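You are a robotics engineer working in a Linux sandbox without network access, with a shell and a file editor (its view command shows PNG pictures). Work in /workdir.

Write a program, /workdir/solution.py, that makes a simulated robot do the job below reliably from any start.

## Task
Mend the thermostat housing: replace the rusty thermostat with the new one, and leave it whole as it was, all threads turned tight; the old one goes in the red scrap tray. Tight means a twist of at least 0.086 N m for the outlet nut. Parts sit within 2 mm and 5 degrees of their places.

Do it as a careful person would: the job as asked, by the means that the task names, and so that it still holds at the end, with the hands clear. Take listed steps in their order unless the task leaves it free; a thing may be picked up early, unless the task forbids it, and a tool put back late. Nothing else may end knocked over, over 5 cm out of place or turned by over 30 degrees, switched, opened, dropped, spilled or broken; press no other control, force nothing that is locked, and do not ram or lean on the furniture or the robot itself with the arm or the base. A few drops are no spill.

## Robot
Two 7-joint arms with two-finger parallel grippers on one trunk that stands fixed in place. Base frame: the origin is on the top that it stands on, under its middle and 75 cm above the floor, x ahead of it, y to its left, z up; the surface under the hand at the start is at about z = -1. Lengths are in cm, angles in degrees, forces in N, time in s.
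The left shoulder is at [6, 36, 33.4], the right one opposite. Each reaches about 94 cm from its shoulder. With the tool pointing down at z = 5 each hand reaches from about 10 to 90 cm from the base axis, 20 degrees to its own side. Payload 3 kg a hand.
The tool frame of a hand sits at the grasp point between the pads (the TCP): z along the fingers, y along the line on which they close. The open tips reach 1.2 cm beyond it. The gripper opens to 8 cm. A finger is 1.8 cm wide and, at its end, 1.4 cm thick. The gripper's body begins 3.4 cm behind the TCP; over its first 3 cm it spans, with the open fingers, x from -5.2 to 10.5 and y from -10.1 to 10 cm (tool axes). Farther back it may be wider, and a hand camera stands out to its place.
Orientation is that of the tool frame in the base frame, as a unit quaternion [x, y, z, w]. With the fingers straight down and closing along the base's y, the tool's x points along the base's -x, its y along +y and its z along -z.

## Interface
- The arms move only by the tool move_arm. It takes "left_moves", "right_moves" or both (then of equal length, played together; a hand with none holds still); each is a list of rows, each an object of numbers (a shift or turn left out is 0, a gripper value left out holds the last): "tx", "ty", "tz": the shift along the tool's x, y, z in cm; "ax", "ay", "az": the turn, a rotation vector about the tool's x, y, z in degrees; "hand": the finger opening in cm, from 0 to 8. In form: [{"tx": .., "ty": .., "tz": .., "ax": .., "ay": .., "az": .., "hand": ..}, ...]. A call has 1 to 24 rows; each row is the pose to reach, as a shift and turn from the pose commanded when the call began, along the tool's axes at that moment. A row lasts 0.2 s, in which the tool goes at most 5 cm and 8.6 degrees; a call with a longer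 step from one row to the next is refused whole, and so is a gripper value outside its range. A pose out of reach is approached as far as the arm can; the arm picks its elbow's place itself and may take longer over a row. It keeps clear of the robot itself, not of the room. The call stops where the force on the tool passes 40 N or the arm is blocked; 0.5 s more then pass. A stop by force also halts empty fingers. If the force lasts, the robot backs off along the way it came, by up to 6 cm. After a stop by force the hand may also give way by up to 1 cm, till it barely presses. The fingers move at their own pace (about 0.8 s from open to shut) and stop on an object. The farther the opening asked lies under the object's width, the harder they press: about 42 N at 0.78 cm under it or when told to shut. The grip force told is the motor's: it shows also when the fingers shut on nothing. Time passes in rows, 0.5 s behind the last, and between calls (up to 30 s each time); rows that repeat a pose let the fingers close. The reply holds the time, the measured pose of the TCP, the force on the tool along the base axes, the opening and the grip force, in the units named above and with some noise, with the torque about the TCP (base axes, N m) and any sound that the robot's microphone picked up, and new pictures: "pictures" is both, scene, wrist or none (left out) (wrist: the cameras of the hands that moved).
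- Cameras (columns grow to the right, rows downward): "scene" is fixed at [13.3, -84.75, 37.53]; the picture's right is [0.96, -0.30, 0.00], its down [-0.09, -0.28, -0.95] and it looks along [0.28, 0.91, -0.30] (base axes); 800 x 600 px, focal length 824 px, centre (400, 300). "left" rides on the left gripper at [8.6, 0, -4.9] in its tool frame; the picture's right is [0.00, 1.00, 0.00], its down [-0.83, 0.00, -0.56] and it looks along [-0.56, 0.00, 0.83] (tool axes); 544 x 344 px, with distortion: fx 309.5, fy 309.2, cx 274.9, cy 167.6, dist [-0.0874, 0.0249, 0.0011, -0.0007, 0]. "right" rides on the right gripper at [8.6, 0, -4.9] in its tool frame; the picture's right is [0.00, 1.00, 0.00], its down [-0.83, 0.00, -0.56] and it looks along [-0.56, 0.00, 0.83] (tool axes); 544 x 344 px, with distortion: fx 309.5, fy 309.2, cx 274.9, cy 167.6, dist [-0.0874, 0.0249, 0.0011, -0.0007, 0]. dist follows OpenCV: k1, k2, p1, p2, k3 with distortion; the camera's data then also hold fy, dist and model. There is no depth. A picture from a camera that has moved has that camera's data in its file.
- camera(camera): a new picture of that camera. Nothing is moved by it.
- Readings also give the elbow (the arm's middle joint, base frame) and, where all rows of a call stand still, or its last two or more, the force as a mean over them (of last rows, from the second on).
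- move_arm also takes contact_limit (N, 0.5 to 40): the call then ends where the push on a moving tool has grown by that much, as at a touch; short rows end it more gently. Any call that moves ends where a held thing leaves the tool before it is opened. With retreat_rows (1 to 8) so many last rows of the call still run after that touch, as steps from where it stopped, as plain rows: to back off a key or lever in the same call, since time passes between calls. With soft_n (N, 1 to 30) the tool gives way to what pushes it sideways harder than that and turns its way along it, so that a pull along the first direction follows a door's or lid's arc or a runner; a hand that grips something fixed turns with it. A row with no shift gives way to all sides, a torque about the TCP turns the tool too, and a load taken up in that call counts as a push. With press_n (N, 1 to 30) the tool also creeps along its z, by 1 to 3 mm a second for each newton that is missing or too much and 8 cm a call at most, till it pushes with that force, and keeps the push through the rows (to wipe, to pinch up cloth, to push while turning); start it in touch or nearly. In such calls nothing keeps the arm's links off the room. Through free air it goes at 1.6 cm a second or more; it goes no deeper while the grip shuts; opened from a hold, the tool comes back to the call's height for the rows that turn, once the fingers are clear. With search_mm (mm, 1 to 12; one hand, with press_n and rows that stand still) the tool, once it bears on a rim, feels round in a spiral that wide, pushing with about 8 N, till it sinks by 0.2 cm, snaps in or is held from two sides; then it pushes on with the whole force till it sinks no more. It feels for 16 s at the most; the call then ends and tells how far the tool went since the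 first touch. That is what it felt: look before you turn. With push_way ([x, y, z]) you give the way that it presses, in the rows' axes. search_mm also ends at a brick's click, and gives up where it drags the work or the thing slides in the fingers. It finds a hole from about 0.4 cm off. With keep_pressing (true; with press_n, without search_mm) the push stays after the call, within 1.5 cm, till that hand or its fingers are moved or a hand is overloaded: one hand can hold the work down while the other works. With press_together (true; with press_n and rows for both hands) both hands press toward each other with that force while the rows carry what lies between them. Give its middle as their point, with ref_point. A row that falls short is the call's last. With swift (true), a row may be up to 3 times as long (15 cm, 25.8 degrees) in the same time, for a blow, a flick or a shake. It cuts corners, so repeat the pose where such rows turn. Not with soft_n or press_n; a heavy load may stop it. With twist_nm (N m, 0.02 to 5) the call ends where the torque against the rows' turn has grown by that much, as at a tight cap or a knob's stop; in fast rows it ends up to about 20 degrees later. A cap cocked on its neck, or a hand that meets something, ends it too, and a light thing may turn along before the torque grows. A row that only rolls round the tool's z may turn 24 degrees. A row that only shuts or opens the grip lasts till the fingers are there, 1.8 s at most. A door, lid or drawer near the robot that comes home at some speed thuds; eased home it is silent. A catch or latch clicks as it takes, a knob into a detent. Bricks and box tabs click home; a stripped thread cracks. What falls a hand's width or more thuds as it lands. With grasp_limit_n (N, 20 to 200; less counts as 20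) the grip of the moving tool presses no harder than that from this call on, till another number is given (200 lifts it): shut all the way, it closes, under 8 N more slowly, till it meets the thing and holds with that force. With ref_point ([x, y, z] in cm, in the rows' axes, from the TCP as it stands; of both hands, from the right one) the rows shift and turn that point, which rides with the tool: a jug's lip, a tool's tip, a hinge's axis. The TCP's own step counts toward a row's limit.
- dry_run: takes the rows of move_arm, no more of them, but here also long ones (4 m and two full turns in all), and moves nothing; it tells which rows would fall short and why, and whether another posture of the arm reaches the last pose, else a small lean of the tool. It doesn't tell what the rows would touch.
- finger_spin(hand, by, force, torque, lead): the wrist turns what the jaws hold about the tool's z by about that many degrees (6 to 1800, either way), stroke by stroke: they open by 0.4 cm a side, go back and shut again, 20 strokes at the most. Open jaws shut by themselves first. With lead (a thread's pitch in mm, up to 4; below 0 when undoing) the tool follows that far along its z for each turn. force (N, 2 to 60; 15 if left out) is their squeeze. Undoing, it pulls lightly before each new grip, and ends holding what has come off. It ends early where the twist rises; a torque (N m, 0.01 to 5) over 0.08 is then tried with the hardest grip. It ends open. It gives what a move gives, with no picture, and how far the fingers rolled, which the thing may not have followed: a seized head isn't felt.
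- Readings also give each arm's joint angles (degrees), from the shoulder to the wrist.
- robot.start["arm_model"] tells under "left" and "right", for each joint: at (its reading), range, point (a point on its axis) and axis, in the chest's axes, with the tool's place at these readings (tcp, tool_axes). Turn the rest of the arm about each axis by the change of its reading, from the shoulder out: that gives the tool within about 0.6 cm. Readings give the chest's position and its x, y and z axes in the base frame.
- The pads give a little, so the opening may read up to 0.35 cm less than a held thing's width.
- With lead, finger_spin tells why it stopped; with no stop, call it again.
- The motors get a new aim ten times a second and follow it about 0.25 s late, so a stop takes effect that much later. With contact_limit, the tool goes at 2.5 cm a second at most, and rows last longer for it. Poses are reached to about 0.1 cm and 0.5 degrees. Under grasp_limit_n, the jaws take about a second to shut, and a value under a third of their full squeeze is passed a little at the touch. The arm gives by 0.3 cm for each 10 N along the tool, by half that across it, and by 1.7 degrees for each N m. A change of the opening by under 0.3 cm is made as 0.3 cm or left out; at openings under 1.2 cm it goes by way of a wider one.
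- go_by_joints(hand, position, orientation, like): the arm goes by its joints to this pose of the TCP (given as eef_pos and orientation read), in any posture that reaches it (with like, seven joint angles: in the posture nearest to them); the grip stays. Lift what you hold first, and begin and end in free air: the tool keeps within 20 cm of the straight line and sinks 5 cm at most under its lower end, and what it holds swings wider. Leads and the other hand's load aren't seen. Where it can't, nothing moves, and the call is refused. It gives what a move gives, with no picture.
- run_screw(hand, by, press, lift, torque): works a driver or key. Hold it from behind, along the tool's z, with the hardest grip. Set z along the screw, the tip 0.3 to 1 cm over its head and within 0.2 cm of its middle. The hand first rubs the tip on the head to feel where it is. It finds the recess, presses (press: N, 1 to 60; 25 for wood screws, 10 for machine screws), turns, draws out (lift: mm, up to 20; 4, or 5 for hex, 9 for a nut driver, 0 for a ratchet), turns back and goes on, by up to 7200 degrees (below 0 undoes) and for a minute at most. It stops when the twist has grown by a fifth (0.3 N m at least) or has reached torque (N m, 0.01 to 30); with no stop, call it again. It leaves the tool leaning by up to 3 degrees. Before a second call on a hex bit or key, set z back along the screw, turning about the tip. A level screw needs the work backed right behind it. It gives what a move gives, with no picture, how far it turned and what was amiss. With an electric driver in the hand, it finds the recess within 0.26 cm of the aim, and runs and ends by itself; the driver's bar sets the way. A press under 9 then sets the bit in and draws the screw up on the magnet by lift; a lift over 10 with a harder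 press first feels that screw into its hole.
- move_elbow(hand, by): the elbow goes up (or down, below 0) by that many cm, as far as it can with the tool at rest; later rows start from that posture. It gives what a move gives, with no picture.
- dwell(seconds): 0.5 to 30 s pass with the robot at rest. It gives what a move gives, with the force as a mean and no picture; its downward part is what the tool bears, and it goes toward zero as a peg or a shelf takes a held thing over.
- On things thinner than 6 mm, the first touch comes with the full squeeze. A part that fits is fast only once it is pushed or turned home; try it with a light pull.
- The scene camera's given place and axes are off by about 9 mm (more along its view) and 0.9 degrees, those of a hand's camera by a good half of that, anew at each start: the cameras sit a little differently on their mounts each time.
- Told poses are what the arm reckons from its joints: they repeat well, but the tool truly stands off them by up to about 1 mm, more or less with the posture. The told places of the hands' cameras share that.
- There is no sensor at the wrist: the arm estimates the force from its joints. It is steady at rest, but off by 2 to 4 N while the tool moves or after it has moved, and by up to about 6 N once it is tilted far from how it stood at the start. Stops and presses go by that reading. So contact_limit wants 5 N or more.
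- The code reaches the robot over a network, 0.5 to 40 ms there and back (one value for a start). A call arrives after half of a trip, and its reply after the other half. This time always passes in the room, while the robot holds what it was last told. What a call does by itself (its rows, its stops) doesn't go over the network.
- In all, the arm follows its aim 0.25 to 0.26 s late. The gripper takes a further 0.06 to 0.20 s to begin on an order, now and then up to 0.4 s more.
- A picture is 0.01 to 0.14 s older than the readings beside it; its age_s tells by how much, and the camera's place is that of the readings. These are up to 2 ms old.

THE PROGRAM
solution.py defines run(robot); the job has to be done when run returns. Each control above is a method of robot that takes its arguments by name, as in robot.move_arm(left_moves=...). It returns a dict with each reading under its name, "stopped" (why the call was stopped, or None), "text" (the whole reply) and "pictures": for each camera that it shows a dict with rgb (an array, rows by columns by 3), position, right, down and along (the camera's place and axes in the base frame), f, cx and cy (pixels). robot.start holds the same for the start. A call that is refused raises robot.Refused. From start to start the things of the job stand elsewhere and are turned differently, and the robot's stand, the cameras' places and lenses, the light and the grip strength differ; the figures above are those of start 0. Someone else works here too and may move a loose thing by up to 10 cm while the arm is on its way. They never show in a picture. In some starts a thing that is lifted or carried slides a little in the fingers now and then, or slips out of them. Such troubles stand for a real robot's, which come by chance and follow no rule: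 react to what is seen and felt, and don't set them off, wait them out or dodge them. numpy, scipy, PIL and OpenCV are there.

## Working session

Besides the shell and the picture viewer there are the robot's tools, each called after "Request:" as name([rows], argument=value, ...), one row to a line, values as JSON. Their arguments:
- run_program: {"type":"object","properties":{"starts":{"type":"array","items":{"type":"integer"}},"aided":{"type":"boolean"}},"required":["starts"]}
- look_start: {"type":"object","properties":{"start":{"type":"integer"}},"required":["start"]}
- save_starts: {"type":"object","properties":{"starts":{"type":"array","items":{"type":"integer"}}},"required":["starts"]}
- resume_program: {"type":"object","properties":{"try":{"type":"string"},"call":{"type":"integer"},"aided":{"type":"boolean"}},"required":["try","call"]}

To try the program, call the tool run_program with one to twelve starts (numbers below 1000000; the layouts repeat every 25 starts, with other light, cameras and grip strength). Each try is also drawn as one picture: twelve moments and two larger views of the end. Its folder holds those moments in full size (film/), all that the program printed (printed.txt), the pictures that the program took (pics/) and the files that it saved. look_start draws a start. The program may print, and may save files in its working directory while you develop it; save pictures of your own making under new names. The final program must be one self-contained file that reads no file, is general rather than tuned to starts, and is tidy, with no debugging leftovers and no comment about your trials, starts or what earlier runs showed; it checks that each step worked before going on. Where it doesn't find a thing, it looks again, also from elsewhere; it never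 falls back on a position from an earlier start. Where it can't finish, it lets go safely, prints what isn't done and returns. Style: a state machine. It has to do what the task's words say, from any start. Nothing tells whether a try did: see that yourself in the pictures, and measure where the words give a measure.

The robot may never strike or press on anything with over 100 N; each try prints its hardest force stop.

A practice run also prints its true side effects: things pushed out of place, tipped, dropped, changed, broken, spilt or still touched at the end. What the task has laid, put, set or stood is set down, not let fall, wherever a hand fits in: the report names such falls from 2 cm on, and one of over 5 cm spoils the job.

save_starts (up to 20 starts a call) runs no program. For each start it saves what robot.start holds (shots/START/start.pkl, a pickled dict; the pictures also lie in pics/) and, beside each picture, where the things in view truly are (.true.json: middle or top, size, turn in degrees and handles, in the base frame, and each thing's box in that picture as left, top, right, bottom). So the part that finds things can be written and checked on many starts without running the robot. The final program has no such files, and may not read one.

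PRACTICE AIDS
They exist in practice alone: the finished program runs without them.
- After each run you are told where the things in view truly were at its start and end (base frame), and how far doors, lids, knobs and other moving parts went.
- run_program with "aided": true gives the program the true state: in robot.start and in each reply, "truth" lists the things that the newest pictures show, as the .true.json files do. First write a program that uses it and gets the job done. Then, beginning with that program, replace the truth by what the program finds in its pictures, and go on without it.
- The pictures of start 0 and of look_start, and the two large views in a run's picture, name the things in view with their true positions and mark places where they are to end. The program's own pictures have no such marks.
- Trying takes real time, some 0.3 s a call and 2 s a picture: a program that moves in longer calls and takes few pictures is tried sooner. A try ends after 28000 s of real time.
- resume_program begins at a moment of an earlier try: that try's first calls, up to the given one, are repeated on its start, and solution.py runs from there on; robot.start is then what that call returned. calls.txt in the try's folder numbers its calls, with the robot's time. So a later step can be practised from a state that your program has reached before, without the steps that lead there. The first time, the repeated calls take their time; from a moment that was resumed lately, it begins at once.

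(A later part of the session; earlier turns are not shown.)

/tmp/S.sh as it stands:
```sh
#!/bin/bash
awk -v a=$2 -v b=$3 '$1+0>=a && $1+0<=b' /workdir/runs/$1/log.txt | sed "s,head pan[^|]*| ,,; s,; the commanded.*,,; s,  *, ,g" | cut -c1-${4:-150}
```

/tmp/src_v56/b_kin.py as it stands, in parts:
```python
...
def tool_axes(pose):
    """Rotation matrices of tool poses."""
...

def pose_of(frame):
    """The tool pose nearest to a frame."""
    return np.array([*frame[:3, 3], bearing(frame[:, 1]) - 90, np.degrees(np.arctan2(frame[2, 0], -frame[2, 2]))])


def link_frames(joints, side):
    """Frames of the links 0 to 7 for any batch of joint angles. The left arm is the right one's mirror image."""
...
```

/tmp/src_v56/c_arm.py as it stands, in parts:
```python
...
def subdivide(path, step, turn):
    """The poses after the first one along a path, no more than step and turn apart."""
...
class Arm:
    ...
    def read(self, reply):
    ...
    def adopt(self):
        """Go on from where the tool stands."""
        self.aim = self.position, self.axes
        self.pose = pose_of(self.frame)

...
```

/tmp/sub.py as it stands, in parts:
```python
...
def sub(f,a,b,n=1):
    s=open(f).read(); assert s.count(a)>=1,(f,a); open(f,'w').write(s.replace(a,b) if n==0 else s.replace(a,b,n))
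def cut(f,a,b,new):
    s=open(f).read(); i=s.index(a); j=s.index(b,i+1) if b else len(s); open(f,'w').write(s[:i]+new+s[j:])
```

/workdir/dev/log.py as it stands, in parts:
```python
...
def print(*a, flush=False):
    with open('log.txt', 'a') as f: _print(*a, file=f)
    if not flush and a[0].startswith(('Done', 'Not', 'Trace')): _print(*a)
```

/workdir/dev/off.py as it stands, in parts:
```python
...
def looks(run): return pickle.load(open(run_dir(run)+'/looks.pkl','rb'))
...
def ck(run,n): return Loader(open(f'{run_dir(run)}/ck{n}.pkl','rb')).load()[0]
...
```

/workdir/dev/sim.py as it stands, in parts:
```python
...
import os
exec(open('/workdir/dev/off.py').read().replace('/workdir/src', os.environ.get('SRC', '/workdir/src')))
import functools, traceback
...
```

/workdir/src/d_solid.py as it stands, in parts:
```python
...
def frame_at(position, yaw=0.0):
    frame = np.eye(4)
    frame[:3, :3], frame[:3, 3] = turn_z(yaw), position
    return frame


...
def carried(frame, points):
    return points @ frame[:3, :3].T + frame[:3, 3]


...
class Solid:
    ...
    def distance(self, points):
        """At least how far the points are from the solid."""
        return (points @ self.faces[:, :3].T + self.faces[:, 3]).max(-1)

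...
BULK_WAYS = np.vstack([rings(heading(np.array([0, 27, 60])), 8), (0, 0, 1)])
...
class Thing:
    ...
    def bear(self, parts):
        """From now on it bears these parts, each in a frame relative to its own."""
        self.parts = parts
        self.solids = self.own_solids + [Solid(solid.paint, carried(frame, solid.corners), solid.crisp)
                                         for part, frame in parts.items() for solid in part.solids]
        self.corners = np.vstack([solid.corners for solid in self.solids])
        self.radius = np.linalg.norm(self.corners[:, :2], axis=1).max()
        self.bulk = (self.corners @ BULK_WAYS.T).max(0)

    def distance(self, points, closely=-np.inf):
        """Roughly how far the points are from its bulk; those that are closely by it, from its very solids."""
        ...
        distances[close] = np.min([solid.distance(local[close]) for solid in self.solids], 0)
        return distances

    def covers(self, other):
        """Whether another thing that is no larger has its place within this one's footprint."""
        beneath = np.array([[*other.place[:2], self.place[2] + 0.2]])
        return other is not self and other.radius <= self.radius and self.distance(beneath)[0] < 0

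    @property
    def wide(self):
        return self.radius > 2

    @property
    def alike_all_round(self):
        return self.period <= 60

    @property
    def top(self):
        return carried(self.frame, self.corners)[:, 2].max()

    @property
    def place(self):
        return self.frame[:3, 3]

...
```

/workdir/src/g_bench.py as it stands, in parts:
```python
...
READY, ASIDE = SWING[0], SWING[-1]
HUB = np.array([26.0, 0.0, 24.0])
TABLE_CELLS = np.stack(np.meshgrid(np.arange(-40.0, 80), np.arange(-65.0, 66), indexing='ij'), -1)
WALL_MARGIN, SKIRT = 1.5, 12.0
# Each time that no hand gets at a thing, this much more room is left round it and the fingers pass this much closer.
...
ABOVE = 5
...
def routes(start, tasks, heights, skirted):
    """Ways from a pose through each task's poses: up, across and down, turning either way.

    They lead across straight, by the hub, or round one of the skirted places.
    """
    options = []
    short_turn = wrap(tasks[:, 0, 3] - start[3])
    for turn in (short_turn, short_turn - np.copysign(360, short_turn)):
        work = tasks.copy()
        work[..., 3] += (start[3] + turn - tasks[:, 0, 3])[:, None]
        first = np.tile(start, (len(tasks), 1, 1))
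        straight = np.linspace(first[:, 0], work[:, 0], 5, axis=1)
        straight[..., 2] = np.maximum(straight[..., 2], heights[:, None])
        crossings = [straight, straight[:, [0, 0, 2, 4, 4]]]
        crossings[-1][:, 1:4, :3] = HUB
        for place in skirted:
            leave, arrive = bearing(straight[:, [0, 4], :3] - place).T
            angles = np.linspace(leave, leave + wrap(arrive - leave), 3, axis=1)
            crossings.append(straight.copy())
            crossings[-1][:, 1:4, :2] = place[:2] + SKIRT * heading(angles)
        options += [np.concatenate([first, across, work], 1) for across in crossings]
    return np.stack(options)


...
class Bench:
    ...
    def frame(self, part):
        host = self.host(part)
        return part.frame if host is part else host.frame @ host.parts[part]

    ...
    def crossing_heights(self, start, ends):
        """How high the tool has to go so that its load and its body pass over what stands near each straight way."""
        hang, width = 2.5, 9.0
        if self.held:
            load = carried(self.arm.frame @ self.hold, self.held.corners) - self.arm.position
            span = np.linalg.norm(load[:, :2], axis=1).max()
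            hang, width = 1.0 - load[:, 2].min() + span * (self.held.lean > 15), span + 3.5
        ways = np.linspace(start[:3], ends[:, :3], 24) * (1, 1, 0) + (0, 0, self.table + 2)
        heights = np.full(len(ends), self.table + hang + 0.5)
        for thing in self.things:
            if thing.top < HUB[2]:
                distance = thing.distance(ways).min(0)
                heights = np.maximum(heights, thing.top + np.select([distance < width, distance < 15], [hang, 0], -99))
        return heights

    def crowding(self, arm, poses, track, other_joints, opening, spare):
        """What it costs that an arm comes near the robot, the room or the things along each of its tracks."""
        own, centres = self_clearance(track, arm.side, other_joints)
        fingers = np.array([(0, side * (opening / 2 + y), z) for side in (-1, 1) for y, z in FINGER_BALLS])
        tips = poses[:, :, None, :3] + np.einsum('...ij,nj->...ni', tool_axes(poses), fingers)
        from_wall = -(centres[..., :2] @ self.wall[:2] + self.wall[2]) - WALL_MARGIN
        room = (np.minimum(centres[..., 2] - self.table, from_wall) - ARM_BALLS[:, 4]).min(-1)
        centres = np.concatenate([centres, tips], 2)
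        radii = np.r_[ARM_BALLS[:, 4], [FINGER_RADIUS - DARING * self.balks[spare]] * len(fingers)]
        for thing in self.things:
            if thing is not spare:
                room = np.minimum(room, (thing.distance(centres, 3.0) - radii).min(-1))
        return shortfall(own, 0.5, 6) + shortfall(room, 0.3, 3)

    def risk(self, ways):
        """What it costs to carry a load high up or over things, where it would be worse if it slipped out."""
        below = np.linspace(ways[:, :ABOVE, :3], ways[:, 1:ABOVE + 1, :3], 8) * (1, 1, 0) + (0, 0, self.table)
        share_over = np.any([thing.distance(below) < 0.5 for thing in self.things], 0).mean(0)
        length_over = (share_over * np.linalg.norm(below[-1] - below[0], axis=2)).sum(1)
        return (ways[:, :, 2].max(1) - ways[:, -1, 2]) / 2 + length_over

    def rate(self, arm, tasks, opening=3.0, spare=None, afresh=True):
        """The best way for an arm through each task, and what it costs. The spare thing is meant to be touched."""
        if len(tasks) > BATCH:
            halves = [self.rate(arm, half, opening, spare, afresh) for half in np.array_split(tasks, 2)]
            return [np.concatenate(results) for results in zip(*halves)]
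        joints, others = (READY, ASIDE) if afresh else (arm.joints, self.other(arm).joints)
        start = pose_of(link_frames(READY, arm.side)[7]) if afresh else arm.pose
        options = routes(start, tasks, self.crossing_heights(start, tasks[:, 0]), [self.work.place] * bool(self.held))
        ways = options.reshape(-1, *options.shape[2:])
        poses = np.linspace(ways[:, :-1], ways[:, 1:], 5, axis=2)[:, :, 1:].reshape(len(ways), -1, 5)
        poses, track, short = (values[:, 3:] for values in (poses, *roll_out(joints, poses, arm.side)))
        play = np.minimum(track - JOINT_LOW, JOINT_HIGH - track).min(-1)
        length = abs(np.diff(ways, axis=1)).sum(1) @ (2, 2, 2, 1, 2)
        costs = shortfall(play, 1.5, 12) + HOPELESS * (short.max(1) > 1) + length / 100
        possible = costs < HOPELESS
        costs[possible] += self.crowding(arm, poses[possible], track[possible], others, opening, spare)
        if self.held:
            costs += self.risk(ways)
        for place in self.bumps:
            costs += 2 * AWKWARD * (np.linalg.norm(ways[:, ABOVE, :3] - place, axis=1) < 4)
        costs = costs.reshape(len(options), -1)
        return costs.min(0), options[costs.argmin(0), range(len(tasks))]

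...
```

View /workdir/view/a.png

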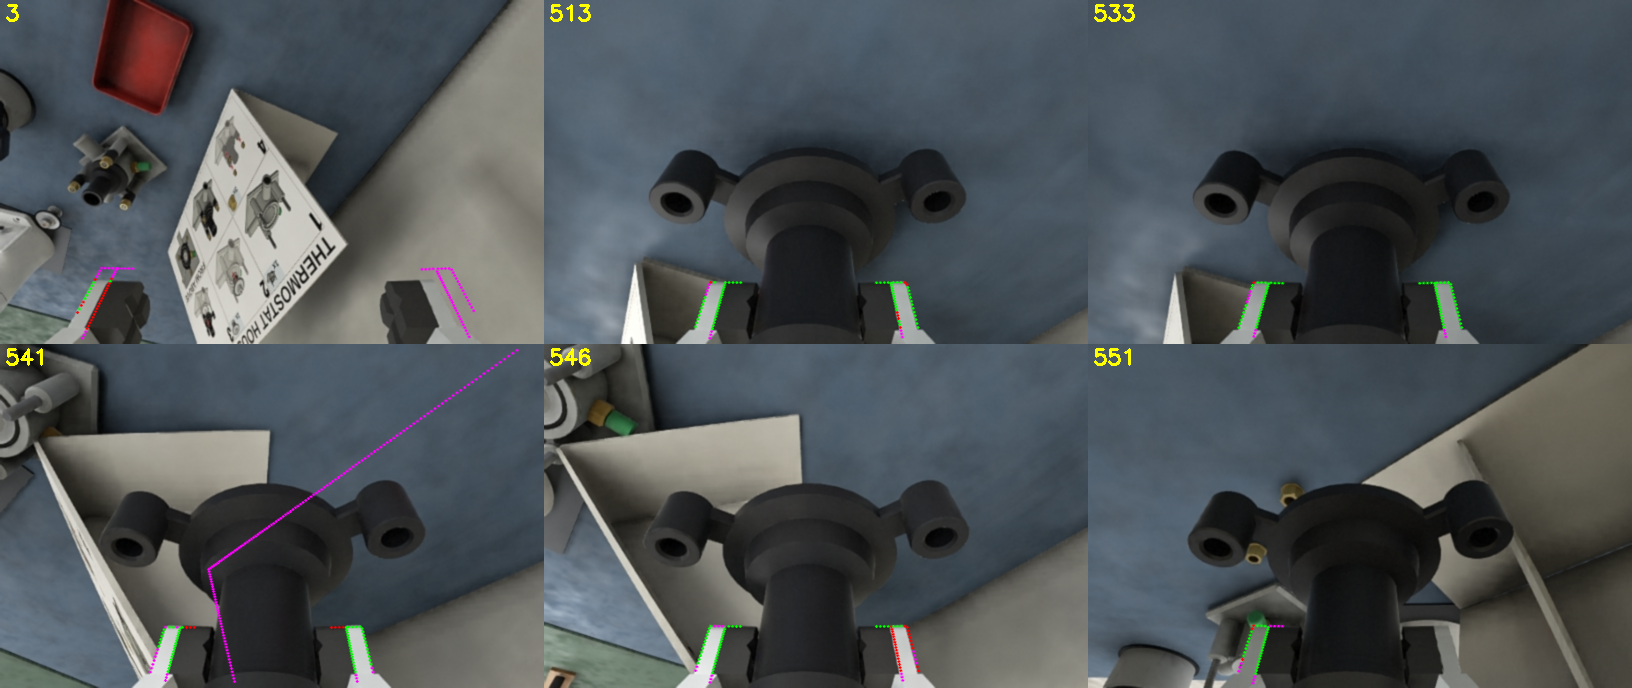

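```bash
cd /workdir; /tmp/S.sh 056_start808 571 627 170 | grep -v "settle\| go \|check_hold" | head -40; for s in 800 819 822; do echo == $s; cat runs/056_start$s/printed.txt | cut -c1-120 | uniq -c; tail -12 runs/056_start$s/log.txt | sed 's,  *, ,g' | cut -c1-190; done
```

```text
 571 951 sees outlet True 0.85 [ 39.96 -28.91 -0.16] 62.64 err [0.02 0. 0.04] -0.4 tilt 0
 571 951 fit_outlet ========= cpu 56
 571 951 take_up left
 579 974 approach left [ 39.94 -28.91 10.62 22.64 0. ] cost l2 r2 l41 r41 l17 l6 r10 l19 l6 q [ 54. 49. 11. 80. -10. 53. 90.]
 580 974 sees outlet True 0.85 [ 39.97 -28.87 -0.16] 62.7 err [0.03 0.04 0.04] -0.3 tilt 0
 582 976 sees outlet True 0.84 [ 39.95 -28.89 -0.16] 62.73 err [0.01 0.03 0.04] -0.3 tilt 0
 590 983 grasp outlet 3.2 42.3 [-0.02 0. 4.75] F [-1.2 0.5 1.8]
 596 997 approach left [ 24.79 -3.84 13.88 -64.97 -0.01] cost l52 l58 q [ 33. 3. 31. 149. -4. 29. 3.]
 597 997 spot housing 0.07 [ 16.24 -12.66 -0.18] -141.36 0.0 err [6.06 6.87 0.12] -82.4 tilt 0
 597 997 sees housing False 0.16 [24.8 -3.87 -0.18] -24.84 err [13.65 14.81 0.12] 34.2 tilt 0
 600 1003 approach left [ 19.92 1.96 21.82 -50. 0. ] cost l8 l8 q [ 38. -24. 32. 159. 18. 44. 4.]
 602 1004 spot housing 0.34 [ 11.15 -19.25 -0.18] -58.39 0.0 err [ 0.05 -0.14 0.12] 0.6 tilt 0
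 602 1004 sees housing True 0.67 [ 11.15 -19.25 -0.18] -58.38 err [ 0.05 -0.14 0.12] 0.6 tilt 0
 606 1016 approach left [ 11.15 -19.22 13.88 -98.52 -0.01] cost l24 l33 q [ 46. 23. 38. 126. -22. 39. 1.]
 607 1016 sees housing True 0.94 [ 11.17 -19.2 -0.18] -58.51 err [ 0.08 -0.09 0.12] 0.5 tilt 0
 609 1016 sees housing True 0.95 [ 11.17 -19.2 -0.18] -58.48 err [ 0.07 -0.09 0.12] 0.5 tilt 0
 623 1033 sees housing True 0.85 [ 11.18 -19.17 -0.18] -58.04 err [ 0.08 -0.06 0.12] -0.0 tilt 0
 623 1033 sits outlet True 0.69 [ 0.01 0.02 -0.01] 0.29 err [ 0.04 -0.13 0.02] -1.0 tilt 0
 623 1033 fit_nut ========= cpu 59
 623 1033 TROUBLE in approach no hand gets there l5 r228 l183 r229 l16 l2 r8
 623 1033 TROUBLE in approach no hand gets there l2 r2 l183 r229 l2 r2 l16 l2 r8
 623 1033 TROUBLE in approach no hand gets there l183 r229 l16 l2 r8
 623 1033 recover ========= cpu 64
 625 1041 fit_nut ========= cpu 64
 625 1041 TROUBLE in approach no hand gets there l5 r228 l5 r229 l103 l108 r170
 625 1041 TROUBLE in approach no hand gets there l5 r2 l5 r229 l5 r2 l103 l108 r170
 625 1041 TROUBLE in approach no hand gets there l5 r229 l103 l108 r170
 625 1041 recover ========= cpu 69
 627 1048 fit_nut ========= cpu 69
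 627 1048 TROUBLE in approach no hand gets there l5 r228 l161 r229 l11 l3 r10
 627 1048 TROUBLE in approach no hand gets there l9 r2 l161 r229 l9 r2 l11 l3 r10
 627 1048 TROUBLE in approach no hand gets there l161 r229 l11 l3 r10
 627 1048 recover ========= cpu 75
== 800
 763 1188 sees housing True 0.89 [ 25.82 -10.75 -0.64] 6.31 err [-0.06 0.05 -0.04] 0.3 tilt 0
 764 1188 settle [-0.02 0.02 0.07] [-0.44 -0.08] F [-0.7 0.2 -0.3]
 766 1192 settle [0.03 0.01 0.06] [-0.44 -0.08] F [-1.2 0.3 -0.2]
 768 1193 grasp housing 3.18 37.9 [ 0.01 -0. 10.06] F [-1.3 0.4 0.4]
 770 1194 check_hold housing 0.91 gap 3.18 fit [-0.06 -0. 9.96] [ 0. -0. 0.1] hold [ 0.01 -0. 10.06] SLID err [-0.06 0.07 -0.03] 0.3 tilt 0
 773 1198 approach left [ 27.98 -18.94 11.44 -68.69 -0.04] cost l2 q [ 49. 27. 19. 118. -14. 37. 8.]
 774 1198 check_hold housing 0.91 gap 3.18 fit [ 0.01 -0.07 10.07] [0.2 0.1 0. ] hold [-0.06 -0. 9.96] SLID err [-0.01 0.07 -0.06] -0.1 tilt 0
 776 1199 check_hold housing 0.91 gap 3.18 fit [ 0.01 -0.06 10.02] [-0. -0. -0.1] hold [ 0.01 -0.07 10.07] err [-0.06 0.08 -0.03] -0.2 tilt 0
 777 1201 go [-0.02 -0. 0.13] F [-0.7 0.4 -7.8] 3.18
 781 1205 sees housing True 0.92 [ 27.99 -19.02 -0.64] 31.47 err [-0.03 0.08 -0.04] 0.5 tilt 0
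 781 1205 fit_nut ========= cpu 59
 781 1205 TROUBLE in approach no hand gets there l2 r12 l2 r229 l36 l36 r45
== 819
 818 1226 approach right [ 15.25 7.83 13.62 252.95 0. ] cost l2 r2 l229 r3 r11 r13 l21 q [ 26. 7. 51. 148. -11. 28. -167.]
 819 1226 sees nut True 0.97 [15.3 7.77 -0.08] 73.1 err [0.1 0.07 0.07] 20.1 tilt 0
 821 1231 sees nut True 0.98 [15.26 7.79 -0.08] 73.73 err [0.06 0.09 0.07] 20.7 tilt 0
 823 1233 settle [-0. 0.05 -0.04] [0.01 0.25] F [0.4 0.3 0.4]
 825 1235 settle [-0.02 0.03 -0.02] [0.01 0.25] F [1.1 0.3 2.5]
 827 1236 grasp nut 1.39 33.7 [-0.01 -0. 1.48] F [1.1 0.3 2.6]
 829 1237 check_hold nut 0.92 gap 1.39 fit [-0.01 -0. 1.48] [-0. 0. 0.] hold [-0.01 -0. 1.48] err [0.06 0.08 0.06] 20.7 tilt 0
 832 1242 approach right [ 25.04 15.03 13.6 151.2 0.25] cost r12 r22 q [ 41. 19. 28. 128. -16. 36. -71.]
 833 1242 check_hold nut 1.0 gap 1.39 fit [-0.01 -0. 1.48] [-0. 0. 0.] hold [-0.01 -0. 1.48] err [ 0.05 -0.02 0.02] 20.3 tilt 0
 833 1242 sees housing True 0.85 [28.97 12.05 -0.08] 23.09 err [-0.04 0.11 0.12] 0.1 tilt 0
 835 1244 check_hold nut 0.92 gap 1.39 fit [-0.01 -0. 1.47] [ 0. 0. -0.] hold [-0.01 -0. 1.48] err [0.06 0.08 0.07] 20.4 tilt 0
 835 1244 sees housing True 0.88 [28.96 12.03 -0.08] 23.09 err [-0.05 0.09 0.12] 0.1 tilt 0
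== 822
 709 1166 go [0.03 0.03 0.02] F [ 1.2 -0.9 -1.9] 1.82
 710 1168 wrench_nut -60 None 23/-2 23/4 23/-15 23/-12 23/-8 23/-9 err [0.03 0.09 0.21] -29.8 tilt 0 hyaw [-153.0]
 711 1168 sees housing True 0.8 [ 24.01 -11.88 -0.7 ] -62.52 err [ 0.04 -0.02 0. ] 0.5 tilt 0
 714 1172 go [0.04 0.02 0.46] F [-1.3 3.7 9.6] 1.23
 728 1182 go [-0.01 0.02 -0.04] F [ 0.4 0.2 -2.2] 1.9
 737 1189 wrench_nut -60 0.04 23/-13 23/-1 23/10 25/-5 35/26 35/16 35/23 38/17 38/15 38/15 38/12 38/11 40/12 90/21 90/14 90/5 90/1 90/-1 90/8 90/18 90/23 err [-0.02 0.04 0.18] 4.0 tilt 0 hya
 738 1189 sees housing True 0.78 [ 24.02 -11.89 -0.7 ] -62.54 err [ 0.05 -0.03 0. ] 0.5 tilt 0
 741 1193 go [-0. -0.02 0.46] F [-1. 3.4 9.4] 1.32
 753 1202 go [0.03 0.01 0.02] F [ 0.2 -0.2 -0.8] 1.9
 762 1209 wrench_nut -40 0.04 25/-26 25/25 35/23 35/18 35/18 38/19 38/20 38/19 38/21 38/29 40/25 90/18 90/12 90/17 90/23 90/26 90/19 90/13 90/7 err [-0.11 0.04 0.25] 3.9 tilt 0 hyaw [-153.0]
 763 1209 sees housing True 0.79 [ 24.02 -11.9 -0.7 ] -62.81 err [-0.05 -0.03 0. ] 0.2 tilt 0
 766 1213 go [ 0.02 -0.03 0.49] F [-1.7 5.8 12.5] 1.25
```

```bash
cd /workdir && export OMP_NUM_THREADS=1 OPENBLAS_NUM_THREADS=1 && cat > /tmp/t808c.py <<'E'
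exec(open('/workdir/dev/off.py').read())
R='056_start808'
J=ck(R,539); b=J.bench; b.bumps=[]
l=[x for x in looks(R) if x['n']==533][0]
a=b.arm; a.frame=l['frame']; a.joints=l['joints'][0]; a.position=a.frame[:3,3]; a.axes=a.frame[:3,:3]; a.adopt()
b.hold=frame_at((0,0,4.84))@np.diag([-1,1,-1,1.0])
ready=pose_of(link_frames(READY,a.side)[7])
c,(w,)=b.rate(a,np.array([[ready]]),afresh=False)
print(c); print(w)
P=np.array(subdivide(w,1,5)); d=[]
for p in P:
    F=frame_at(p[:3]); F[:3,:3]=tool_axes(p)
    d.append(J.leaflet.distance(carried(F@b.hold,b.held.corners),30).min())
print('load to leaflet',min(d))
E
python /tmp/t808c.py
cat > /tmp/e1.py <<'E'
exec(open('/tmp/sub.py').read())
sub('src/g_bench.py','''    They lead across straight, by the hub, or round one of the skirted places.''','''    They lead across straight, high up, by the hub, or round one of the skirted places.''')
sub('src/g_bench.py','''        crossings = [straight, straight[:, [0, 0, 2, 4, 4]]]
        crossings[-1][:, 1:4, :3] = HUB
''','''        crossings = high, by_hub, _ = [straight.copy(), straight[:, [0, 0, 2, 4, 4]], straight]
        high[..., 2] = np.maximum(high[..., 2], HUB[2])
        by_hub[:, 1:4, :3] = HUB
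''')
cut('src/g_bench.py','    def risk(self, ways):','    def rate(self','''    def risk(self, ways):
        """What it costs to carry a load close by a tall thing, or high up or over things, where a slip is worse."""
        points = np.linspace(ways[:, :ABOVE, :3], ways[:, 1:ABOVE + 1, :3], 8)
        below = points * (1, 1, 0) + (0, 0, self.table)
        over = np.any([thing.distance(below) < 0.5 for thing in self.things], 0)
        grazing = np.any([thing.distance(points) < self.held.radius + 1 for thing in self.things if thing.tall], 0)
        lengths = np.linalg.norm(below[-1] - below[0], axis=2)
        return (ways[:, :, 2].max(1) - ways[:, -1, 2]) / 2 + ((over + 3.0 * grazing).mean(0) * lengths).sum(1)

''')
sub('src/g_bench.py','''            if thing.top < HUB[2]:
''','''            if not thing.tall:
''')
sub('src/d_solid.py','''    @property
    def alike_all_round(self):''','''    @property
    def tall(self):
        return self.top - self.place[2] > 20

    @property
    def alike_all_round(self):''')
E
python /tmp/e1.py; python /tmp/t808c.py
```

```text
[27.55]
[[ 39.96  29.     5.56 -59.59  -0.08]
 [ 39.96  29.    14.   -59.59  -0.08]
 [ 26.     0.    24.   -59.59  -0.08]
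 [ 26.     0.    24.   -59.79  -0.04]
 [ 26.     0.    24.   -60.    -0.  ]
 [ 27.59  -1.4   37.68 -60.    -0.  ]
 [ 27.59  -1.4   37.68 -60.    -0.  ]]
load to leaflet -0.07033611298126562
[21.01]
[[ 39.96  29.     5.56 -59.59  -0.08]
 [ 39.96  29.    24.   -59.59  -0.08]
 [ 36.87  21.4   24.   -59.69  -0.06]
 [ 33.78  13.8   24.   -59.79  -0.04]
 [ 30.68   6.2   29.65 -59.9   -0.02]
 [ 27.59  -1.4   37.68 -60.    -0.  ]
 [ 27.59  -1.4   37.68 -60.    -0.  ]]
load to leaflet 0.6920654872046195
```

```bash
cd /workdir && export OMP_NUM_THREADS=1 OPENBLAS_NUM_THREADS=1 && cat > /tmp/e2.py <<'E'
exec(open('/tmp/sub.py').read())
sub('src/g_bench.py','''    They lead across straight, high up, by the hub, or round one of the skirted places.''','''    They lead across straight, along a lane in front of the robot, by its hub, or round one of the skirted places.''')
sub('src/g_bench.py','''        crossings = high, by_hub, _ = [straight.copy(), straight[:, [0, 0, 2, 4, 4]], straight]
        high[..., 2] = np.maximum(high[..., 2], HUB[2])
        by_hub[:, 1:4, :3] = HUB
''','''        by_lane, by_hub = straight[:, [0, 0, 2, 4, 4]], straight[:, [0, 0, 2, 4, 4]]
        by_lane[:, 1:4, [0, 2]], by_hub[:, 1:4, :3] = HUB[[0, 2]], HUB
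        crossings = [straight, by_hub, by_lane]
''')
sub('src/g_bench.py','''        points = np.linspace(ways[:, :ABOVE, :3], ways[:, 1:ABOVE + 1, :3], 8)
''','''        points = np.linspace(ways[:, :ABOVE, :3], ways[:, 1:ABOVE + 1, :3], 8) - (0, 0, self.hold[2, 3])
''')
E
python /tmp/e2.py; python /tmp/t808c.py; cat /tmp/res_same0.txt 2>/dev/null | awk '{n++; ok+=$3=="OK"; g+=substr($4,2); d+=substr($5,2); w+=$7; h+=$9; c+=$11} END{print ok"/"n, "grasps", g/n, "drops", d/n, "worst", w/n, "hard", h/n, "cpu", c/n}'; timeout 560 dev/batch.sh same 0 0 49
```

```text
[63.75]
[[ 39.96  29.     5.56 -59.59  -0.08]
 [ 39.96  29.    14.   -59.59  -0.08]
 [ 26.     0.    24.   -59.59  -0.08]
 [ 26.     0.    24.   -59.79  -0.04]
 [ 26.     0.    24.   -60.    -0.  ]
 [ 27.59  -1.4   37.68 -60.    -0.  ]
 [ 27.59  -1.4   37.68 -60.    -0.  ]]
load to leaflet -0.07033611298126562
96/96 grasps 12.0833 drops 0 worst 24.6667 hard 0.15625 cpu 13.3125
same0 49/49 grasps 12.0612 drops 0 worst 29.5102 hard 0.408163 cpu 20.449
```

```bash
cd /workdir && export OMP_NUM_THREADS=1 OPENBLAS_NUM_THREADS=1 && cat > /tmp/e3.py <<'E'
exec(open('/tmp/sub.py').read())
sub('src/g_bench.py','''    They lead across straight, along a lane in front of the robot, by its hub, or round one of the skirted places.''','''    They lead across straight, by the hub, high over everything, or round one of the skirted places.''')
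sub('src/g_bench.py','''        by_lane, by_hub = straight[:, [0, 0, 2, 4, 4]], straight[:, [0, 0, 2, 4, 4]]
        by_lane[:, 1:4, [0, 2]], by_hub[:, 1:4, :3] = HUB[[0, 2]], HUB
        crossings = [straight, by_hub, by_lane]
''','''        by_hub, high = straight[:, [0, 0, 2, 4, 4]], straight.copy()
        by_hub[:, 1:4, :3], high[..., 2] = HUB, OVER_ALL
        crossings = [straight, by_hub, high]
''')
sub('src/g_bench.py','WALL_MARGIN, SKIRT = 1.5, 12.0','WALL_MARGIN, SKIRT, OVER_ALL = 1.5, 12.0, 35.0')
cut('src/g_bench.py','    def risk(self, ways):','    def rate(self','''    def risk(self, ways):
        """What it costs to carry a load close by a tall thing, or high up or over things, where a slip is worse."""
        poses = np.linspace(ways[:, :ABOVE], ways[:, 1:ABOVE + 1], 8)
        below, rim = poses[..., :3] * (1, 1, 0) + (0, 0, self.table), riding(poses, carried(self.hold, self.held.rim))
        over = np.any([thing.distance(below) < 0.5 for thing in self.things], 0)
        grazing = np.any([thing.distance(rim).min(-1) < 1.5 for thing in self.things if thing.tall], 0)
        lengths = np.linalg.norm(below[-1] - below[0], axis=2)
        return (ways[:, :, 2].max(1) - ways[:, -1, 2]) / 2 + ((over + 5.0 * grazing).mean(0) * lengths).sum(1)

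''')
sub('src/g_bench.py','''        tips = poses[:, :, None, :3] + np.einsum('...ij,nj->...ni', tool_axes(poses), fingers)
''','')
sub('src/g_bench.py','np.concatenate([centres, tips], 2)','np.concatenate([centres, riding(poses, fingers)], 2)')
sub('src/b_kin.py','''def pose_of(frame):''','''def riding(poses, points):
    """Where points of the tool frame are in each of the poses."""
    return poses[..., None, :3] + np.einsum('...ij,nj->...ni', tool_axes(poses), points)


def pose_of(frame):''')
sub('src/d_solid.py','''        self.bulk = (self.corners @ BULK_WAYS.T).max(0)
''','''        extents = self.corners @ BULK_WAYS.T
        self.bulk, self.rim = extents.max(0), self.corners[extents.argmax(0)[BULK_WAYS[:, 2] == 0]]
''')
E
python /tmp/e3.py; sed -i 's/^b.hold=frame_at/[t.bear(t.parts) for t in [b.held]]; b.hold=frame_at/' /tmp/t808c.py; python /tmp/t808c.py;  timeout 570 dev/batch.sh same 0 0 49
```

```text
[14.84]
[[ 39.96  29.     5.56 -59.59  -0.08]
 [ 39.96  29.    35.   -59.59  -0.08]
 [ 36.87  21.4   35.   -59.69  -0.06]
 [ 33.78  13.8   35.   -59.79  -0.04]
 [ 30.68   6.2   35.   -59.9   -0.02]
 [ 27.59  -1.4   35.   -60.    -0.  ]
 [ 27.59  -1.4   37.68 -60.    -0.  ]]
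load to leaflet 2.8084180896438298
```

```bash
cd /workdir && pgrep -af sim.py; cat $(ls -t /tmp/b_*_[01] | head -2) | sort -n | awk '{n++; ok+=$3=="OK"; g+=substr($4,2); d+=substr($5,2); w+=$7; h+=$9; c+=$11} END{print ok"/"n, "grasps", g/n, "drops", d/n, "worst", w/n, "hard", h/n, "cpu", c/n}'; cat $(ls -t /tmp/b_*_[01] | head -2) | sort -n | head -50
```

```text
42/45 grasps 11.5556 drops 0 worst 28.6889 hard 0.466667 cpu 23.4444
0 L0 OK g12 d0 worst 22 hard 0 cpu 15 
1 L1 OK g10 d0 worst 28 hard 0 cpu 14 
2 L2 OK g10 d0 worst 25 hard 0 cpu 12 
3 L3 OK g12 d0 worst 35 hard 1 cpu 15 
4 L4 OK g13 d0 worst 32 hard 1 cpu 25 
5 L5 OK g12 d0 worst 46 hard 1 cpu 16 
6 L6 OK g12 d0 worst 23 hard 0 cpu 16 
7 L8 OK g13 d0 worst 27 hard 0 cpu 25 
8 L9 OK g11 d0 worst 34 hard 1 cpu 22 
9 L10 OK g13 d0 worst 23 hard 0 cpu 27 
10 L11 OK g12 d0 worst 25 hard 0 cpu 16 
11 L12 OK g14 d0 worst 26 hard 0 cpu 36 
12 L13 OK g12 d0 worst 24 hard 0 cpu 15 
13 L14 OK g12 d0 worst 22 hard 0 cpu 16 
14 L15 FAIL g6 d0 worst 27 hard 0 cpu 116 [9x FIT_NEW: the new thermostat does not stay in one place] 
15 L16 OK g13 d0 worst 25 hard 0 cpu 25 
16 L17 FAIL g5 d0 worst 23 hard 0 cpu 11 [1x SCRAP_OLD: the right arm stopped: fell short] [8x RECOVER: the right arm stopped: fell short] 
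17 L18 OK g12 d0 worst 33 hard 1 cpu 17 
18 L19 OK g12 d0 worst 41 hard 1 cpu 14 
19 L20 OK g10 d0 worst 29 hard 0 cpu 12 
20 L21 OK g11 d0 worst 33 hard 2 cpu 22 
21 L22 OK g14 d0 worst 39 hard 2 cpu 32 
22 L23 OK g13 d0 worst 34 hard 1 cpu 22 
23 L24 OK g11 d0 worst 25 hard 0 cpu 21 
24 L0 OK g10 d0 worst 27 hard 0 cpu 11 
25 L1 OK g10 d0 worst 31 hard 1 cpu 13 
26 L2 OK g11 d0 worst 24 hard 0 cpu 19 
27 L3 OK g12 d0 worst 41 hard 1 cpu 14 
28 L4 OK g13 d0 worst 24 hard 0 cpu 23 
29 L5 OK g11 d0 worst 30 hard 0 cpu 20 
30 L6 OK g13 d0 worst 25 hard 0 cpu 22 
31 L8 OK g13 d0 worst 27 hard 0 cpu 24 
32 L9 OK g11 d0 worst 33 hard 3 cpu 31 [1x FIT_NEW: the new thermostat does not stay in one place] 
33 L10 OK g13 d0 worst 22 hard 0 cpu 24 
34 L11 OK g12 d0 worst 30 hard 1 cpu 14 
35 L12 OK g13 d0 worst 29 hard 0 cpu 25 
36 L13 OK g12 d0 worst 24 hard 0 cpu 14 
37 L14 OK g12 d0 worst 25 hard 0 cpu 14 
38 L15 FAIL g6 d0 worst 26 hard 0 cpu 104 [9x FIT_NEW: the new thermostat does not stay in one place] 
39 L16 OK g13 d0 worst 27 hard 0 cpu 22 
40 L17 OK g13 d0 worst 30 hard 1 cpu 22 
41 L18 OK g12 d0 worst 28 hard 0 cpu 17 [1x SCRAP_OLD: the left arm stopped: fell short] 
43 L20 OK g10 d0 worst 28 hard 0 cpu 11 [1x FIT_NUT: the left arm stopped: fell short] 
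45 L22 OK g14 d0 worst 34 hard 3 cpu 29 
47 L24 OK g11 d0 worst 25 hard 0 cpu 20 
```

```bash
cd /workdir && export OMP_NUM_THREADS=1 OPENBLAS_NUM_THREADS=1 && cat dev/sim.py; (SRC=/tmp/src_v56 python dev/sim.py same 0 5,14,16,18 > /tmp/o1 2>&1 &  timeout 100 python dev/sim.py same 0 16,14 -v > /tmp/o2 2>&1; wait); cat /tmp/o1; cut -c1-170 /tmp/o2 | head -120
```

```text
# planning-only simulator: sim.py mode drops first last [-v]
import os
exec(open('/workdir/dev/off.py').read().replace('/workdir/src', os.environ.get('SRC', '/workdir/src')))
import functools, traceback
cv2.setNumThreads(1)
BASES = pickle.load(open('/workdir/dev/bases.pkl', 'rb'))
class W: pass
def say(*a):
    W.log.append(' '.join(str(round(float(x), 1) if isinstance(x, float) else x) for x in a))
    if W.verbose: _print(W.log[-1], flush=True)
_print = print
def print(*a): say(*a)
def put(a, q):
    T = link_frames(q, a.side)[7]; a.joints = np.array(q, float); a.frame = T; a.position = T[:3, 3]; a.axes = T[:3, :3]
RESTS = {'nut': [(0, .75), (98, .15), (180, .1)], 'outlet': [(0, .8), (114, .2)], 'housing': [(0, 1)], 't': [(0, .5), (65, .4), (143, .1)]}
if os.environ.get('LYING'): RESTS['nut'] = [(0, .0), (98, .6), (180, .4)]
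def posed(part, xy, lean, way, roll):
    f = frame_at((*xy, 0), way) @ nudge([0, 0, 0, 0, np.radians(lean), 0]) @ frame_at(0, roll)
    f[2, 3] = W.b.table - carried(f, part.corners)[:, 2].min(); return f
def clear_of(part, frame, others, m=0.1):
    t = Thing('x', part.solids, frame)
    return all(o.distance(carried(frame, t.corners), 3).min() > m and t.distance(carried(o.frame, o.corners), 3).min() > m for o in others)
def land(part, frame, gentle=False):
    R = RESTS.get(part.name, RESTS['t']); rng = W.rng; lean0 = np.degrees(np.arccos(np.clip(frame[2, 2], -1, 1)))
    others = [t for t in W.b.things if t is not part]
    for k in range(400):
        lean = R[rng.choice(len(R), p=[p for _, p in R])][0]; way = rng.uniform(0, 360)
        if gentle: lean, way = (0 if lean0 < TIPPING else min([l for l, _ in R[1:]] or [0], key=lambda l: abs(l - lean0))), bearing(frame[:, 2])
        roll = {'nut': 30, 'outlet': 60}.get(part.name, 0) if lean else bearing(frame[:, 0]) - way + rng.normal() * 5
        f = posed(part, frame[:2, 3] + rng.normal(size=2) * ((0.1 if gentle else 1.0) + 0.05 * k), lean, way, roll)
        if clear_of(part, f, others): break
    W.true[part] = f; say('LANDS', part.name, f[:3, 3], lean, 'gaps', [(o.name[:3], round(float(o.distance(carried(f, part.corners), 3).min()), 1)) for o in others if o.distance(carried(f, part.corners), 3).min() < 5])
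def play(a, poses, openings=None, **k):
    poses = np.array(poses); b = W.b; stop = None
    if b.held and W.rows is not None and np.linalg.norm(poses[-1, :2] - a.pose[:2]) > 2:
        if W.rows <= len(poses): poses, stop = poses[:W.rows], 'left the tool'
        W.rows = None if stop else W.rows - len(poses)
    track, short = roll_out(a.joints, np.vstack([poses, poses[-1:], poses[-1:]])[None], a.side)
    put(a, track[0, -1])
    if openings: a.gap = openings[-1] or (b.held.grip.width if b.held and b.held not in W.true else W.width if not b.held else 0)
    if stop:
        W.drops -= 1; a.gap = 0; land(b.held, a.frame @ b.hold)
    if not stop and not a.stands_at(poses[-1], 1.5, 4.0): stop = 'fell short'
    if stop: a.adopt(); return stop
    a.pose = poses[-1]; a.aim = a.pose[:3], tool_axes(a.pose)
Arm.play = play
Arm.reaches = lambda a, path: roll_out(a.joints, np.array(subdivide([turned(a.pose, 360 * round((path[0][3] - a.pose[3]) / 360)), *path], 6, 15))[None], a.side)[1].max() < 1.5
def take_posture(a, q): put(a, q); a.adopt()
Arm.take_posture = take_posture
Fitter.is_threaded = lambda a, h: W.b.held is not None
Arm.settle = lambda a, pose, tol: a.move(pose)
def spin_nut(arm, flats): arm.move(turned(arm.pose, 30), turned(arm.pose, -30), raised(arm.pose, flats * PITCH / 6), turn=20)
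def wrench_nut(arm, a, b): return 0.2 if b < a else None
def align(*a, **k): return 1.0
class Pic:
    def __init__(s, arm): s.arm = arm; s.centre = (arm.frame @ (8.6, 0, -4.9, 1))[:3]; s.along = arm.axes @ (-.56, 0, .83)
    def has(s, p): d = p - s.centre; return d @ s.along / np.linalg.norm(d) > 0.84
def _look(b, arm=None):
    if b.held: b.held.frame = b.arm.frame @ b.hold
    return Pic(arm or b.arm)
Bench.look = _look
def _sees(b, t, *pics):
    f = W.true.get(t, t.frame)
    if not any(p.has(f[:3, 3] + (0, 0, h)) for p in pics for h in (0, 3, 6)): return False
    if np.degrees(np.arccos(np.clip(f[:3, 2] @ t.frame[:3, 2], -1, 1))) > 12: return False
    t.frame = f; W.true.pop(t, 0); return True
Bench.sees = _sees
def likely_places(pics, part, others, low, high):
    c = carried(W.true[part], part.corners.mean(0))
    return np.array([c if (c > low).all() and (c < high).all() and any(p.has(c) for p in pics) else (low + high) / 2])
def tumble(pics, part, others, place, table):
    if np.linalg.norm(carried(W.true[part], part.corners.mean(0)) - place) > 2: return 0
    part.frame = W.true.pop(part); return 1
Fitter.check_bare = lambda *a: None
Fitter.sits = lambda *a: True
Fitter.finds_seated = lambda *a: False
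Job.is_scrapped = lambda j: True
def wrapm(cls, name, before=None, after=None):
    f = getattr(cls, name)
    @functools.wraps(f)
    def g(*a, **k):
        if before: before(*a, **k)
        r = f(*a, **k)
        if after: after(r, *a, **k)
        return r
    setattr(cls, name, g)
def _g0(b, part): W.width = part.grip.width; W.grasps += 1
def _g1(r, b, part):
    W.rows = int(W.rng.uniform(1, 20)) if W.drops > 0 and W.rng.random() < W.p else None
    say('  grasp', part.name)
wrapm(Fitter, 'grasp', _g0, _g1)
def _lose(r, b, part, why):
    if W.missed is part: land(part, part.frame, True)
def _miss(r, b, part):
    W.missed = None
    if part not in W.true: W.true[part], W.missed = part.frame, part
wrapm(Bench, 'miss', after=_miss)
wrapm(Bench, 'lose', after=_lose)
_rt = Bench.rate
def _rate(b, arm, *a, **k):
    W.depth += 1; r = _rt(b, arm, *a, **k); W.depth -= 1
    if not W.depth: W.cost.append(f'{arm.side[0]}{r[0].min():.0f}'); W.rated.append(r)
    return r
Bench.rate = _rate
def _tv(b, way, *a):
    c = min(cs[i] for cs, ws in W.rated if ws.shape[1:] == way.shape for i in np.nonzero((ws == way).all((1, 2)))[0])
    W.worst = max(W.worst, c); W.hard += c > 30
    say('  go', b.arm.side, way[ABOVE + 1].round(), f'c={c:.0f} top={way[:, 2].max():.0f}', *W.cost); W.cost = []
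wrapm(Bench, 'travel', _tv)
_ap = Bench.approach
def _ap2(b, *a, **k):
    W.rated = []
    try: return _ap(b, *a, **k)
    except OutOfReach: say('  oor', sys._getframe(1).f_code.co_name, *W.cost); W.cost = []; raise
Bench.approach = _ap2
wrapm(Bench, 'take_up', lambda b, arm: say('  take_up', arm.side))
def _st(s):
    def before(j):
        say(s.name); W.states.append(s.name); W.cks.append(pickle.dumps((j, W.true, s.name)))
        if len(W.states) > 90: raise SystemError
    return before
for _s in State:
    if hasattr(Job, _s.name.lower()) and _s.name != 'CHOOSE': wrapm(Job, _s.name.lower(), _st(_s))
def make(seed, mode):
    rng = np.random.default_rng(seed); keys = sorted(BASES); B = BASES[keys[seed % len(keys)]]
    J = Job(FakeRobot()); b = J.bench; T = [J.housing, J.tray, J.leaflet, J.new]
    b.table, b.bare, b.wall = B['table'], B['bare'].copy(), B['wall'].copy()
    for t, f in zip(T, B['frames']): t.frame = f
    for t, (s0, a0, s1, a1) in zip(T, [(.3, 1, 2.5, 30), (.4, 1, 2.5, 8), (.6, 1, .6, 1), (.3, 0, 4, 0)]):
        s, a = (s1, a1) if mode == 'wide' else (s0, a0)
        for _ in range(200):
            f = frame_at(t.place + (*rng.normal(size=2) * s, 0), t.yaw + rng.normal() * a); p = f[:2, 3]
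            if mode != 'wide' or (clear_of(t, f, [o for o in T if o is not t], 2.5) and np.linalg.norm(p) > (20 if t is J.housing else 13)
                                  and np.hypot(p[0] - 6, abs(p[1]) - 36) > 16.5): t.frame = f; break
    return J, rng
def simulate(seed, mode, drops, verbose=False):
    J, W.rng = make(seed, mode); W.J, W.b = J, J.bench
    W.true, W.rows, W.width, W.drops, W.p, W.log, W.verbose = {}, None, 0, drops, .6 if os.environ.get('LYING') else .3, [], verbose
    W.depth, W.cost, W.worst, W.hard, W.states, W.grasps, W.cks, W.rated = 0, [], 0, 0, [], 0, [], []
    t0 = time.process_time()
    try: J.work(State.CALIBRATE)
    except SystemError: say('Not done: endless')
    except Exception: say('Not done: ' + traceback.format_exc()[-600:])
    ok = W.log[-1].startswith('Done')
    tr = Counter(l for l in W.log if ': ' in l and l.split(':')[0].isupper() and not any(w in l for w in ('left the tool', 'slipped', 'askew')))
    _print(seed, f'L{sorted(BASES)[seed % len(BASES)]}', 'OK' if ok else 'FAIL', f'g{W.grasps} d{drops - W.drops} worst {W.worst:.0f} hard {W.hard} cpu {time.process_time() - t0:.0f}', *[f'[{v}x {k}]' for k, v in tr.items()], W.log[-1] if 'Error' in W.log[-1] or 'endless' in W.log[-1] else '', flush=True)
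    os.makedirs('/tmp/sim', exist_ok=True); name = f'/tmp/sim/{mode}{drops}_{seed}'
    open(name + '.txt', 'w').write('\n'.join(W.log) + '\n')
    if tr or not ok: pickle.dump(W.cks, open(name + '.pkl', 'wb'))
def state(name, k):
    J, W.true, s = pickle.loads(pickle.load(open(f'/tmp/sim/{name}.pkl', 'rb'))[k]); W.J, W.b = J, J.bench
    W.rows, W.width, W.drops, W.p, W.log, W.verbose, W.rng = None, 0, 0, 0, [], True, np.random.default_rng(0)
    W.depth, W.cost, W.worst, W.hard, W.states, W.grasps, W.cks, W.rated = 0, [], 0, 0, [], 0, [], []
    return J, s
if __name__ == '__main__' and len(sys.argv) > 3:
    a = [x for x in sys.argv[3:] if x != '-v']
    for seed in ([int(x) for x in a[0].split(',')] if len(a) == 1 else range(*map(int, a))): simulate(seed, sys.argv[1], int(sys.argv[2]), '-v' in sys.argv)
5 L5 OK g13 d0 worst 27 hard 0 cpu 19 
14 L15 OK g13 d0 worst 27 hard 0 cpu 17 
16 L17 OK g12 d0 worst 26 hard 0 cpu 10 
18 L19 OK g12 d0 worst 41 hard 1 cpu 9 
CALIBRATE
  take_up right
  go right [16. 11. 13. 50.  0.] c=2 top=38 r1
  go right [ 19.   8.  13. 130.   0.] c=1 top=35 r1
  go right [ 20.  13.  13. 210.   0.] c=1 top=13 r1
UNDO_NUT
  go right [ 16.  11.   9. 211.   0.] c=1 top=13 l23 r3 l2 r2 l1 r1 r0
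  grasp housing
  go right [ 26.  11.   9. 211.  -0.] c=3 top=13 r3
  go right [ 30.   9.   8. 151.   0.] c=2 top=13 r2
  grasp nut
  go right [ 40.  19.   1. 240.  -0.] c=10 top=13 r10 r21
UNDO_NUT
  go right [26. 16.  8. 91.  0.] c=3 top=13 l2 r2 r3 r2 l229
  grasp nut
  go right [ 35.  23.   1. 180.  -0.] c=18 top=13 r18 r28
UNDO_NUT
  go right [22.  8.  8. 31.  0.] c=3 top=13 l2 r2 r2
  grasp nut
  go right [32. -5.  1.  0.  0.] c=23 top=13 r23 r33
REMOVE_OUTLET
  go right [26. 11.  9. -9.  0.] c=1 top=13 l1 r1 r1
  grasp outlet
  go right [49. 32.  4. 20. -0.] c=13 top=13 r13 r19
SCRAP_OLD
  take_up right
SCRAP_OLD: the right arm stopped: fell short
RECOVER
RECOVER: the right arm stopped: fell short
RECOVER
RECOVER: the right arm stopped: fell short
RECOVER
RECOVER: the right arm stopped: fell short
RECOVER
RECOVER: the right arm stopped: fell short
RECOVER
RECOVER: the right arm stopped: fell short
RECOVER
RECOVER: the right arm stopped: fell short
RECOVER
RECOVER: the right arm stopped: fell short
RECOVER
RECOVER: the right arm stopped: fell short
RECOVER
GIVE_UP
Not done: scrapping the rusty thermostat, seating the new thermostat, refitting the outlet, tightening the nuts, putting the housing back
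16 L17 FAIL g5 d0 worst 23 hard 0 cpu 10 [1x SCRAP_OLD: the right arm stopped: fell short] [8x RECOVER: the right arm stopped: fell short] 
CALIBRATE
  take_up left
  go left [  9. -17.  18. -80.   0.] c=7 top=38 l7 l7 r3
  go left [  13.  -17.   14. -130.    0.] c=3 top=35 l2
  go left [  29.  -20.   32. -180.    0.] c=2 top=35 l2 l2 r2
UNDO_NUT
  go left [  10.  -20.   10. -119.  -15.] c=8 top=35 l125 r229 l2 r2 l1 r2 l8 l8 r227
  grasp housing
  go left [ 24. -12.  10. -94. -15.] c=12 top=14 l12 l16
  go left [  27.   -8.    9. -134.    0.] c=2 top=14 l2
  grasp nut
  go left [ 39.   9.   1. -60.   0.] c=13 top=14 l13 l20
UNDO_NUT
  go left [ 19. -11.   9. -14.   0.] c=3 top=14 l2 r4 l3
  grasp nut
  go left [35.  5.  1. -0.  0.] c=25 top=14 l25 l24
UNDO_NUT
  go left [ 25. -17.   9. -74.   0.] c=3 top=14 l2 r4 l3 l2 r229
  grasp nut
  go left [   8.  -18.    1. -120.    0.] c=27 top=14 l27 l32
REMOVE_OUTLET
  go left [  24.  -12.   10. -114.    0.] c=6 top=35 l1 r1 l6 l1 r2
  grasp outlet
  go left [  43.   25.    5. -100.    0.] c=13 top=14 l13 l18
SCRAP_OLD
  go left [ 24. -12.   7. -94.  15.] c=2 top=24 l1 r1 l2 l1 r2
  grasp rusty thermostat
  go left [ 20.   5.   5. -41.  15.] c=20 top=14 l20 l24
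FIT_NEW
  oor reach l1 r2 l101 l102 r9
  take_up right
  go right [ 24. -45.   5. -19.  42.] c=9 top=38 l1 r1 l1 r2 l1 r1 l101 l102 r9 l1 r9
  go right [ 21. -65.  32.  80.   0.] c=7 top=35 r7 r128 l102
  go right [ 32. -55.  24. 130.   0.] c=3 top=35 r1 r2 l103
  take_up right
  go right [ 35. -39.  24. 210.   0.] c=4 top=38 r1 r2 l1 r2 r2
  go right [ 24. -45.   5. 161. -28.] c=6 top=35 r6 r9 l102
  go right [ 22. -60.  22.  80.   0.] c=9 top=35 r2 r128 l102
  go right [ 24. -45.   5. 161. -28.] c=6 top=35 r4 r9 l102
  go right [ 22. -60.  22.  80.   0.] c=8 top=35 r2 r128 l102
  go right [ 24. -45.   5. 161. -28.] c=6 top=35 r4 r9 l102
  go right [ 22. -60.  22.  80.   0.] c=8 top=35 r2 r128 l102
  go right [ 24. -45.   5. 161. -28.] c=6 top=35 r4 r9 l102
  go right [ 22. -60.  22.  80.   0.] c=8 top=35 r2 r128 l102
LANDS new thermostat [ 24.11 -45.43  -0.1 ] 0 gaps []
FIT_NEW: the new thermostat does not stay in one place
RECOVER
SEARCH
  go right [ 22. -60.  22.  80.   0.] c=6 top=24 r0 r128 l102
  go right [ 33. -56.  22. 130.   0.] c=1 top=35 r1
  go right [ 34. -35.  22. 225.   0.] c=7 top=35 r1 r2 l1
  go right [ 21. -62.  25.  80.   0.] c=3 top=35 r3 r228 l102
  go right [ 31. -54.  18. 130.   0.] c=4 top=35 r1 r2 l103
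  go right [ 36. -34.  25. 225.   0.] c=2 top=35 r2 r3 l2
FIT_NEW
  oor reach l1 r2 r6 r8 l102
  go right [ 24. -45.   5. 162. -28.] c=6 top=35 l1 r1 l1 r2 l1 r1 r6 r8 l102
  go right [ 22. -60.  22.  80.   0.] c=9 top=35 r2 r128 l102
  go right [ 24. -45.   5. 162. -28.] c=6 top=35 r4 r8 l102
  go right [ 22. -60.  22.  80.   0.] c=8 top=35 r2 r128 l102
  go right [ 24. -45.   5. 162. -28.] c=6 top=35 r4 r8 l102
  go right [ 22. -60.  22.  80.   0.] c=8 top=35 r2 r128 l102
  go right [ 24. -45.   5. 162. -28.] c=6 top=35 r4 r8 l102
  go right [ 22. -60.  22.  80.   0.] c=8 top=35 r2 r128 l102
  go right [ 24. -45.   5. 162. -28.] c=6 top=35 r4 r8 l102
  go right [ 22. -60.  22.  80.   0.] c=8 top=35 r2 r128 l102
LANDS new thermostat [ 24.28 -45.41  -0.1 ] 0 gaps []
FIT_NEW: the new thermostat does not stay in one place
RECOVER
SEARCH
  go right [ 22. -60.  22.  80.   0.] c=6 top=24 r0 r128 l102
  go right [ 33. -56.  22. 130.   0.] c=1 top=35 r1
  go right [ 34. -35.  22. 225.   0.] c=7 top=35 r1 r2 l1
```

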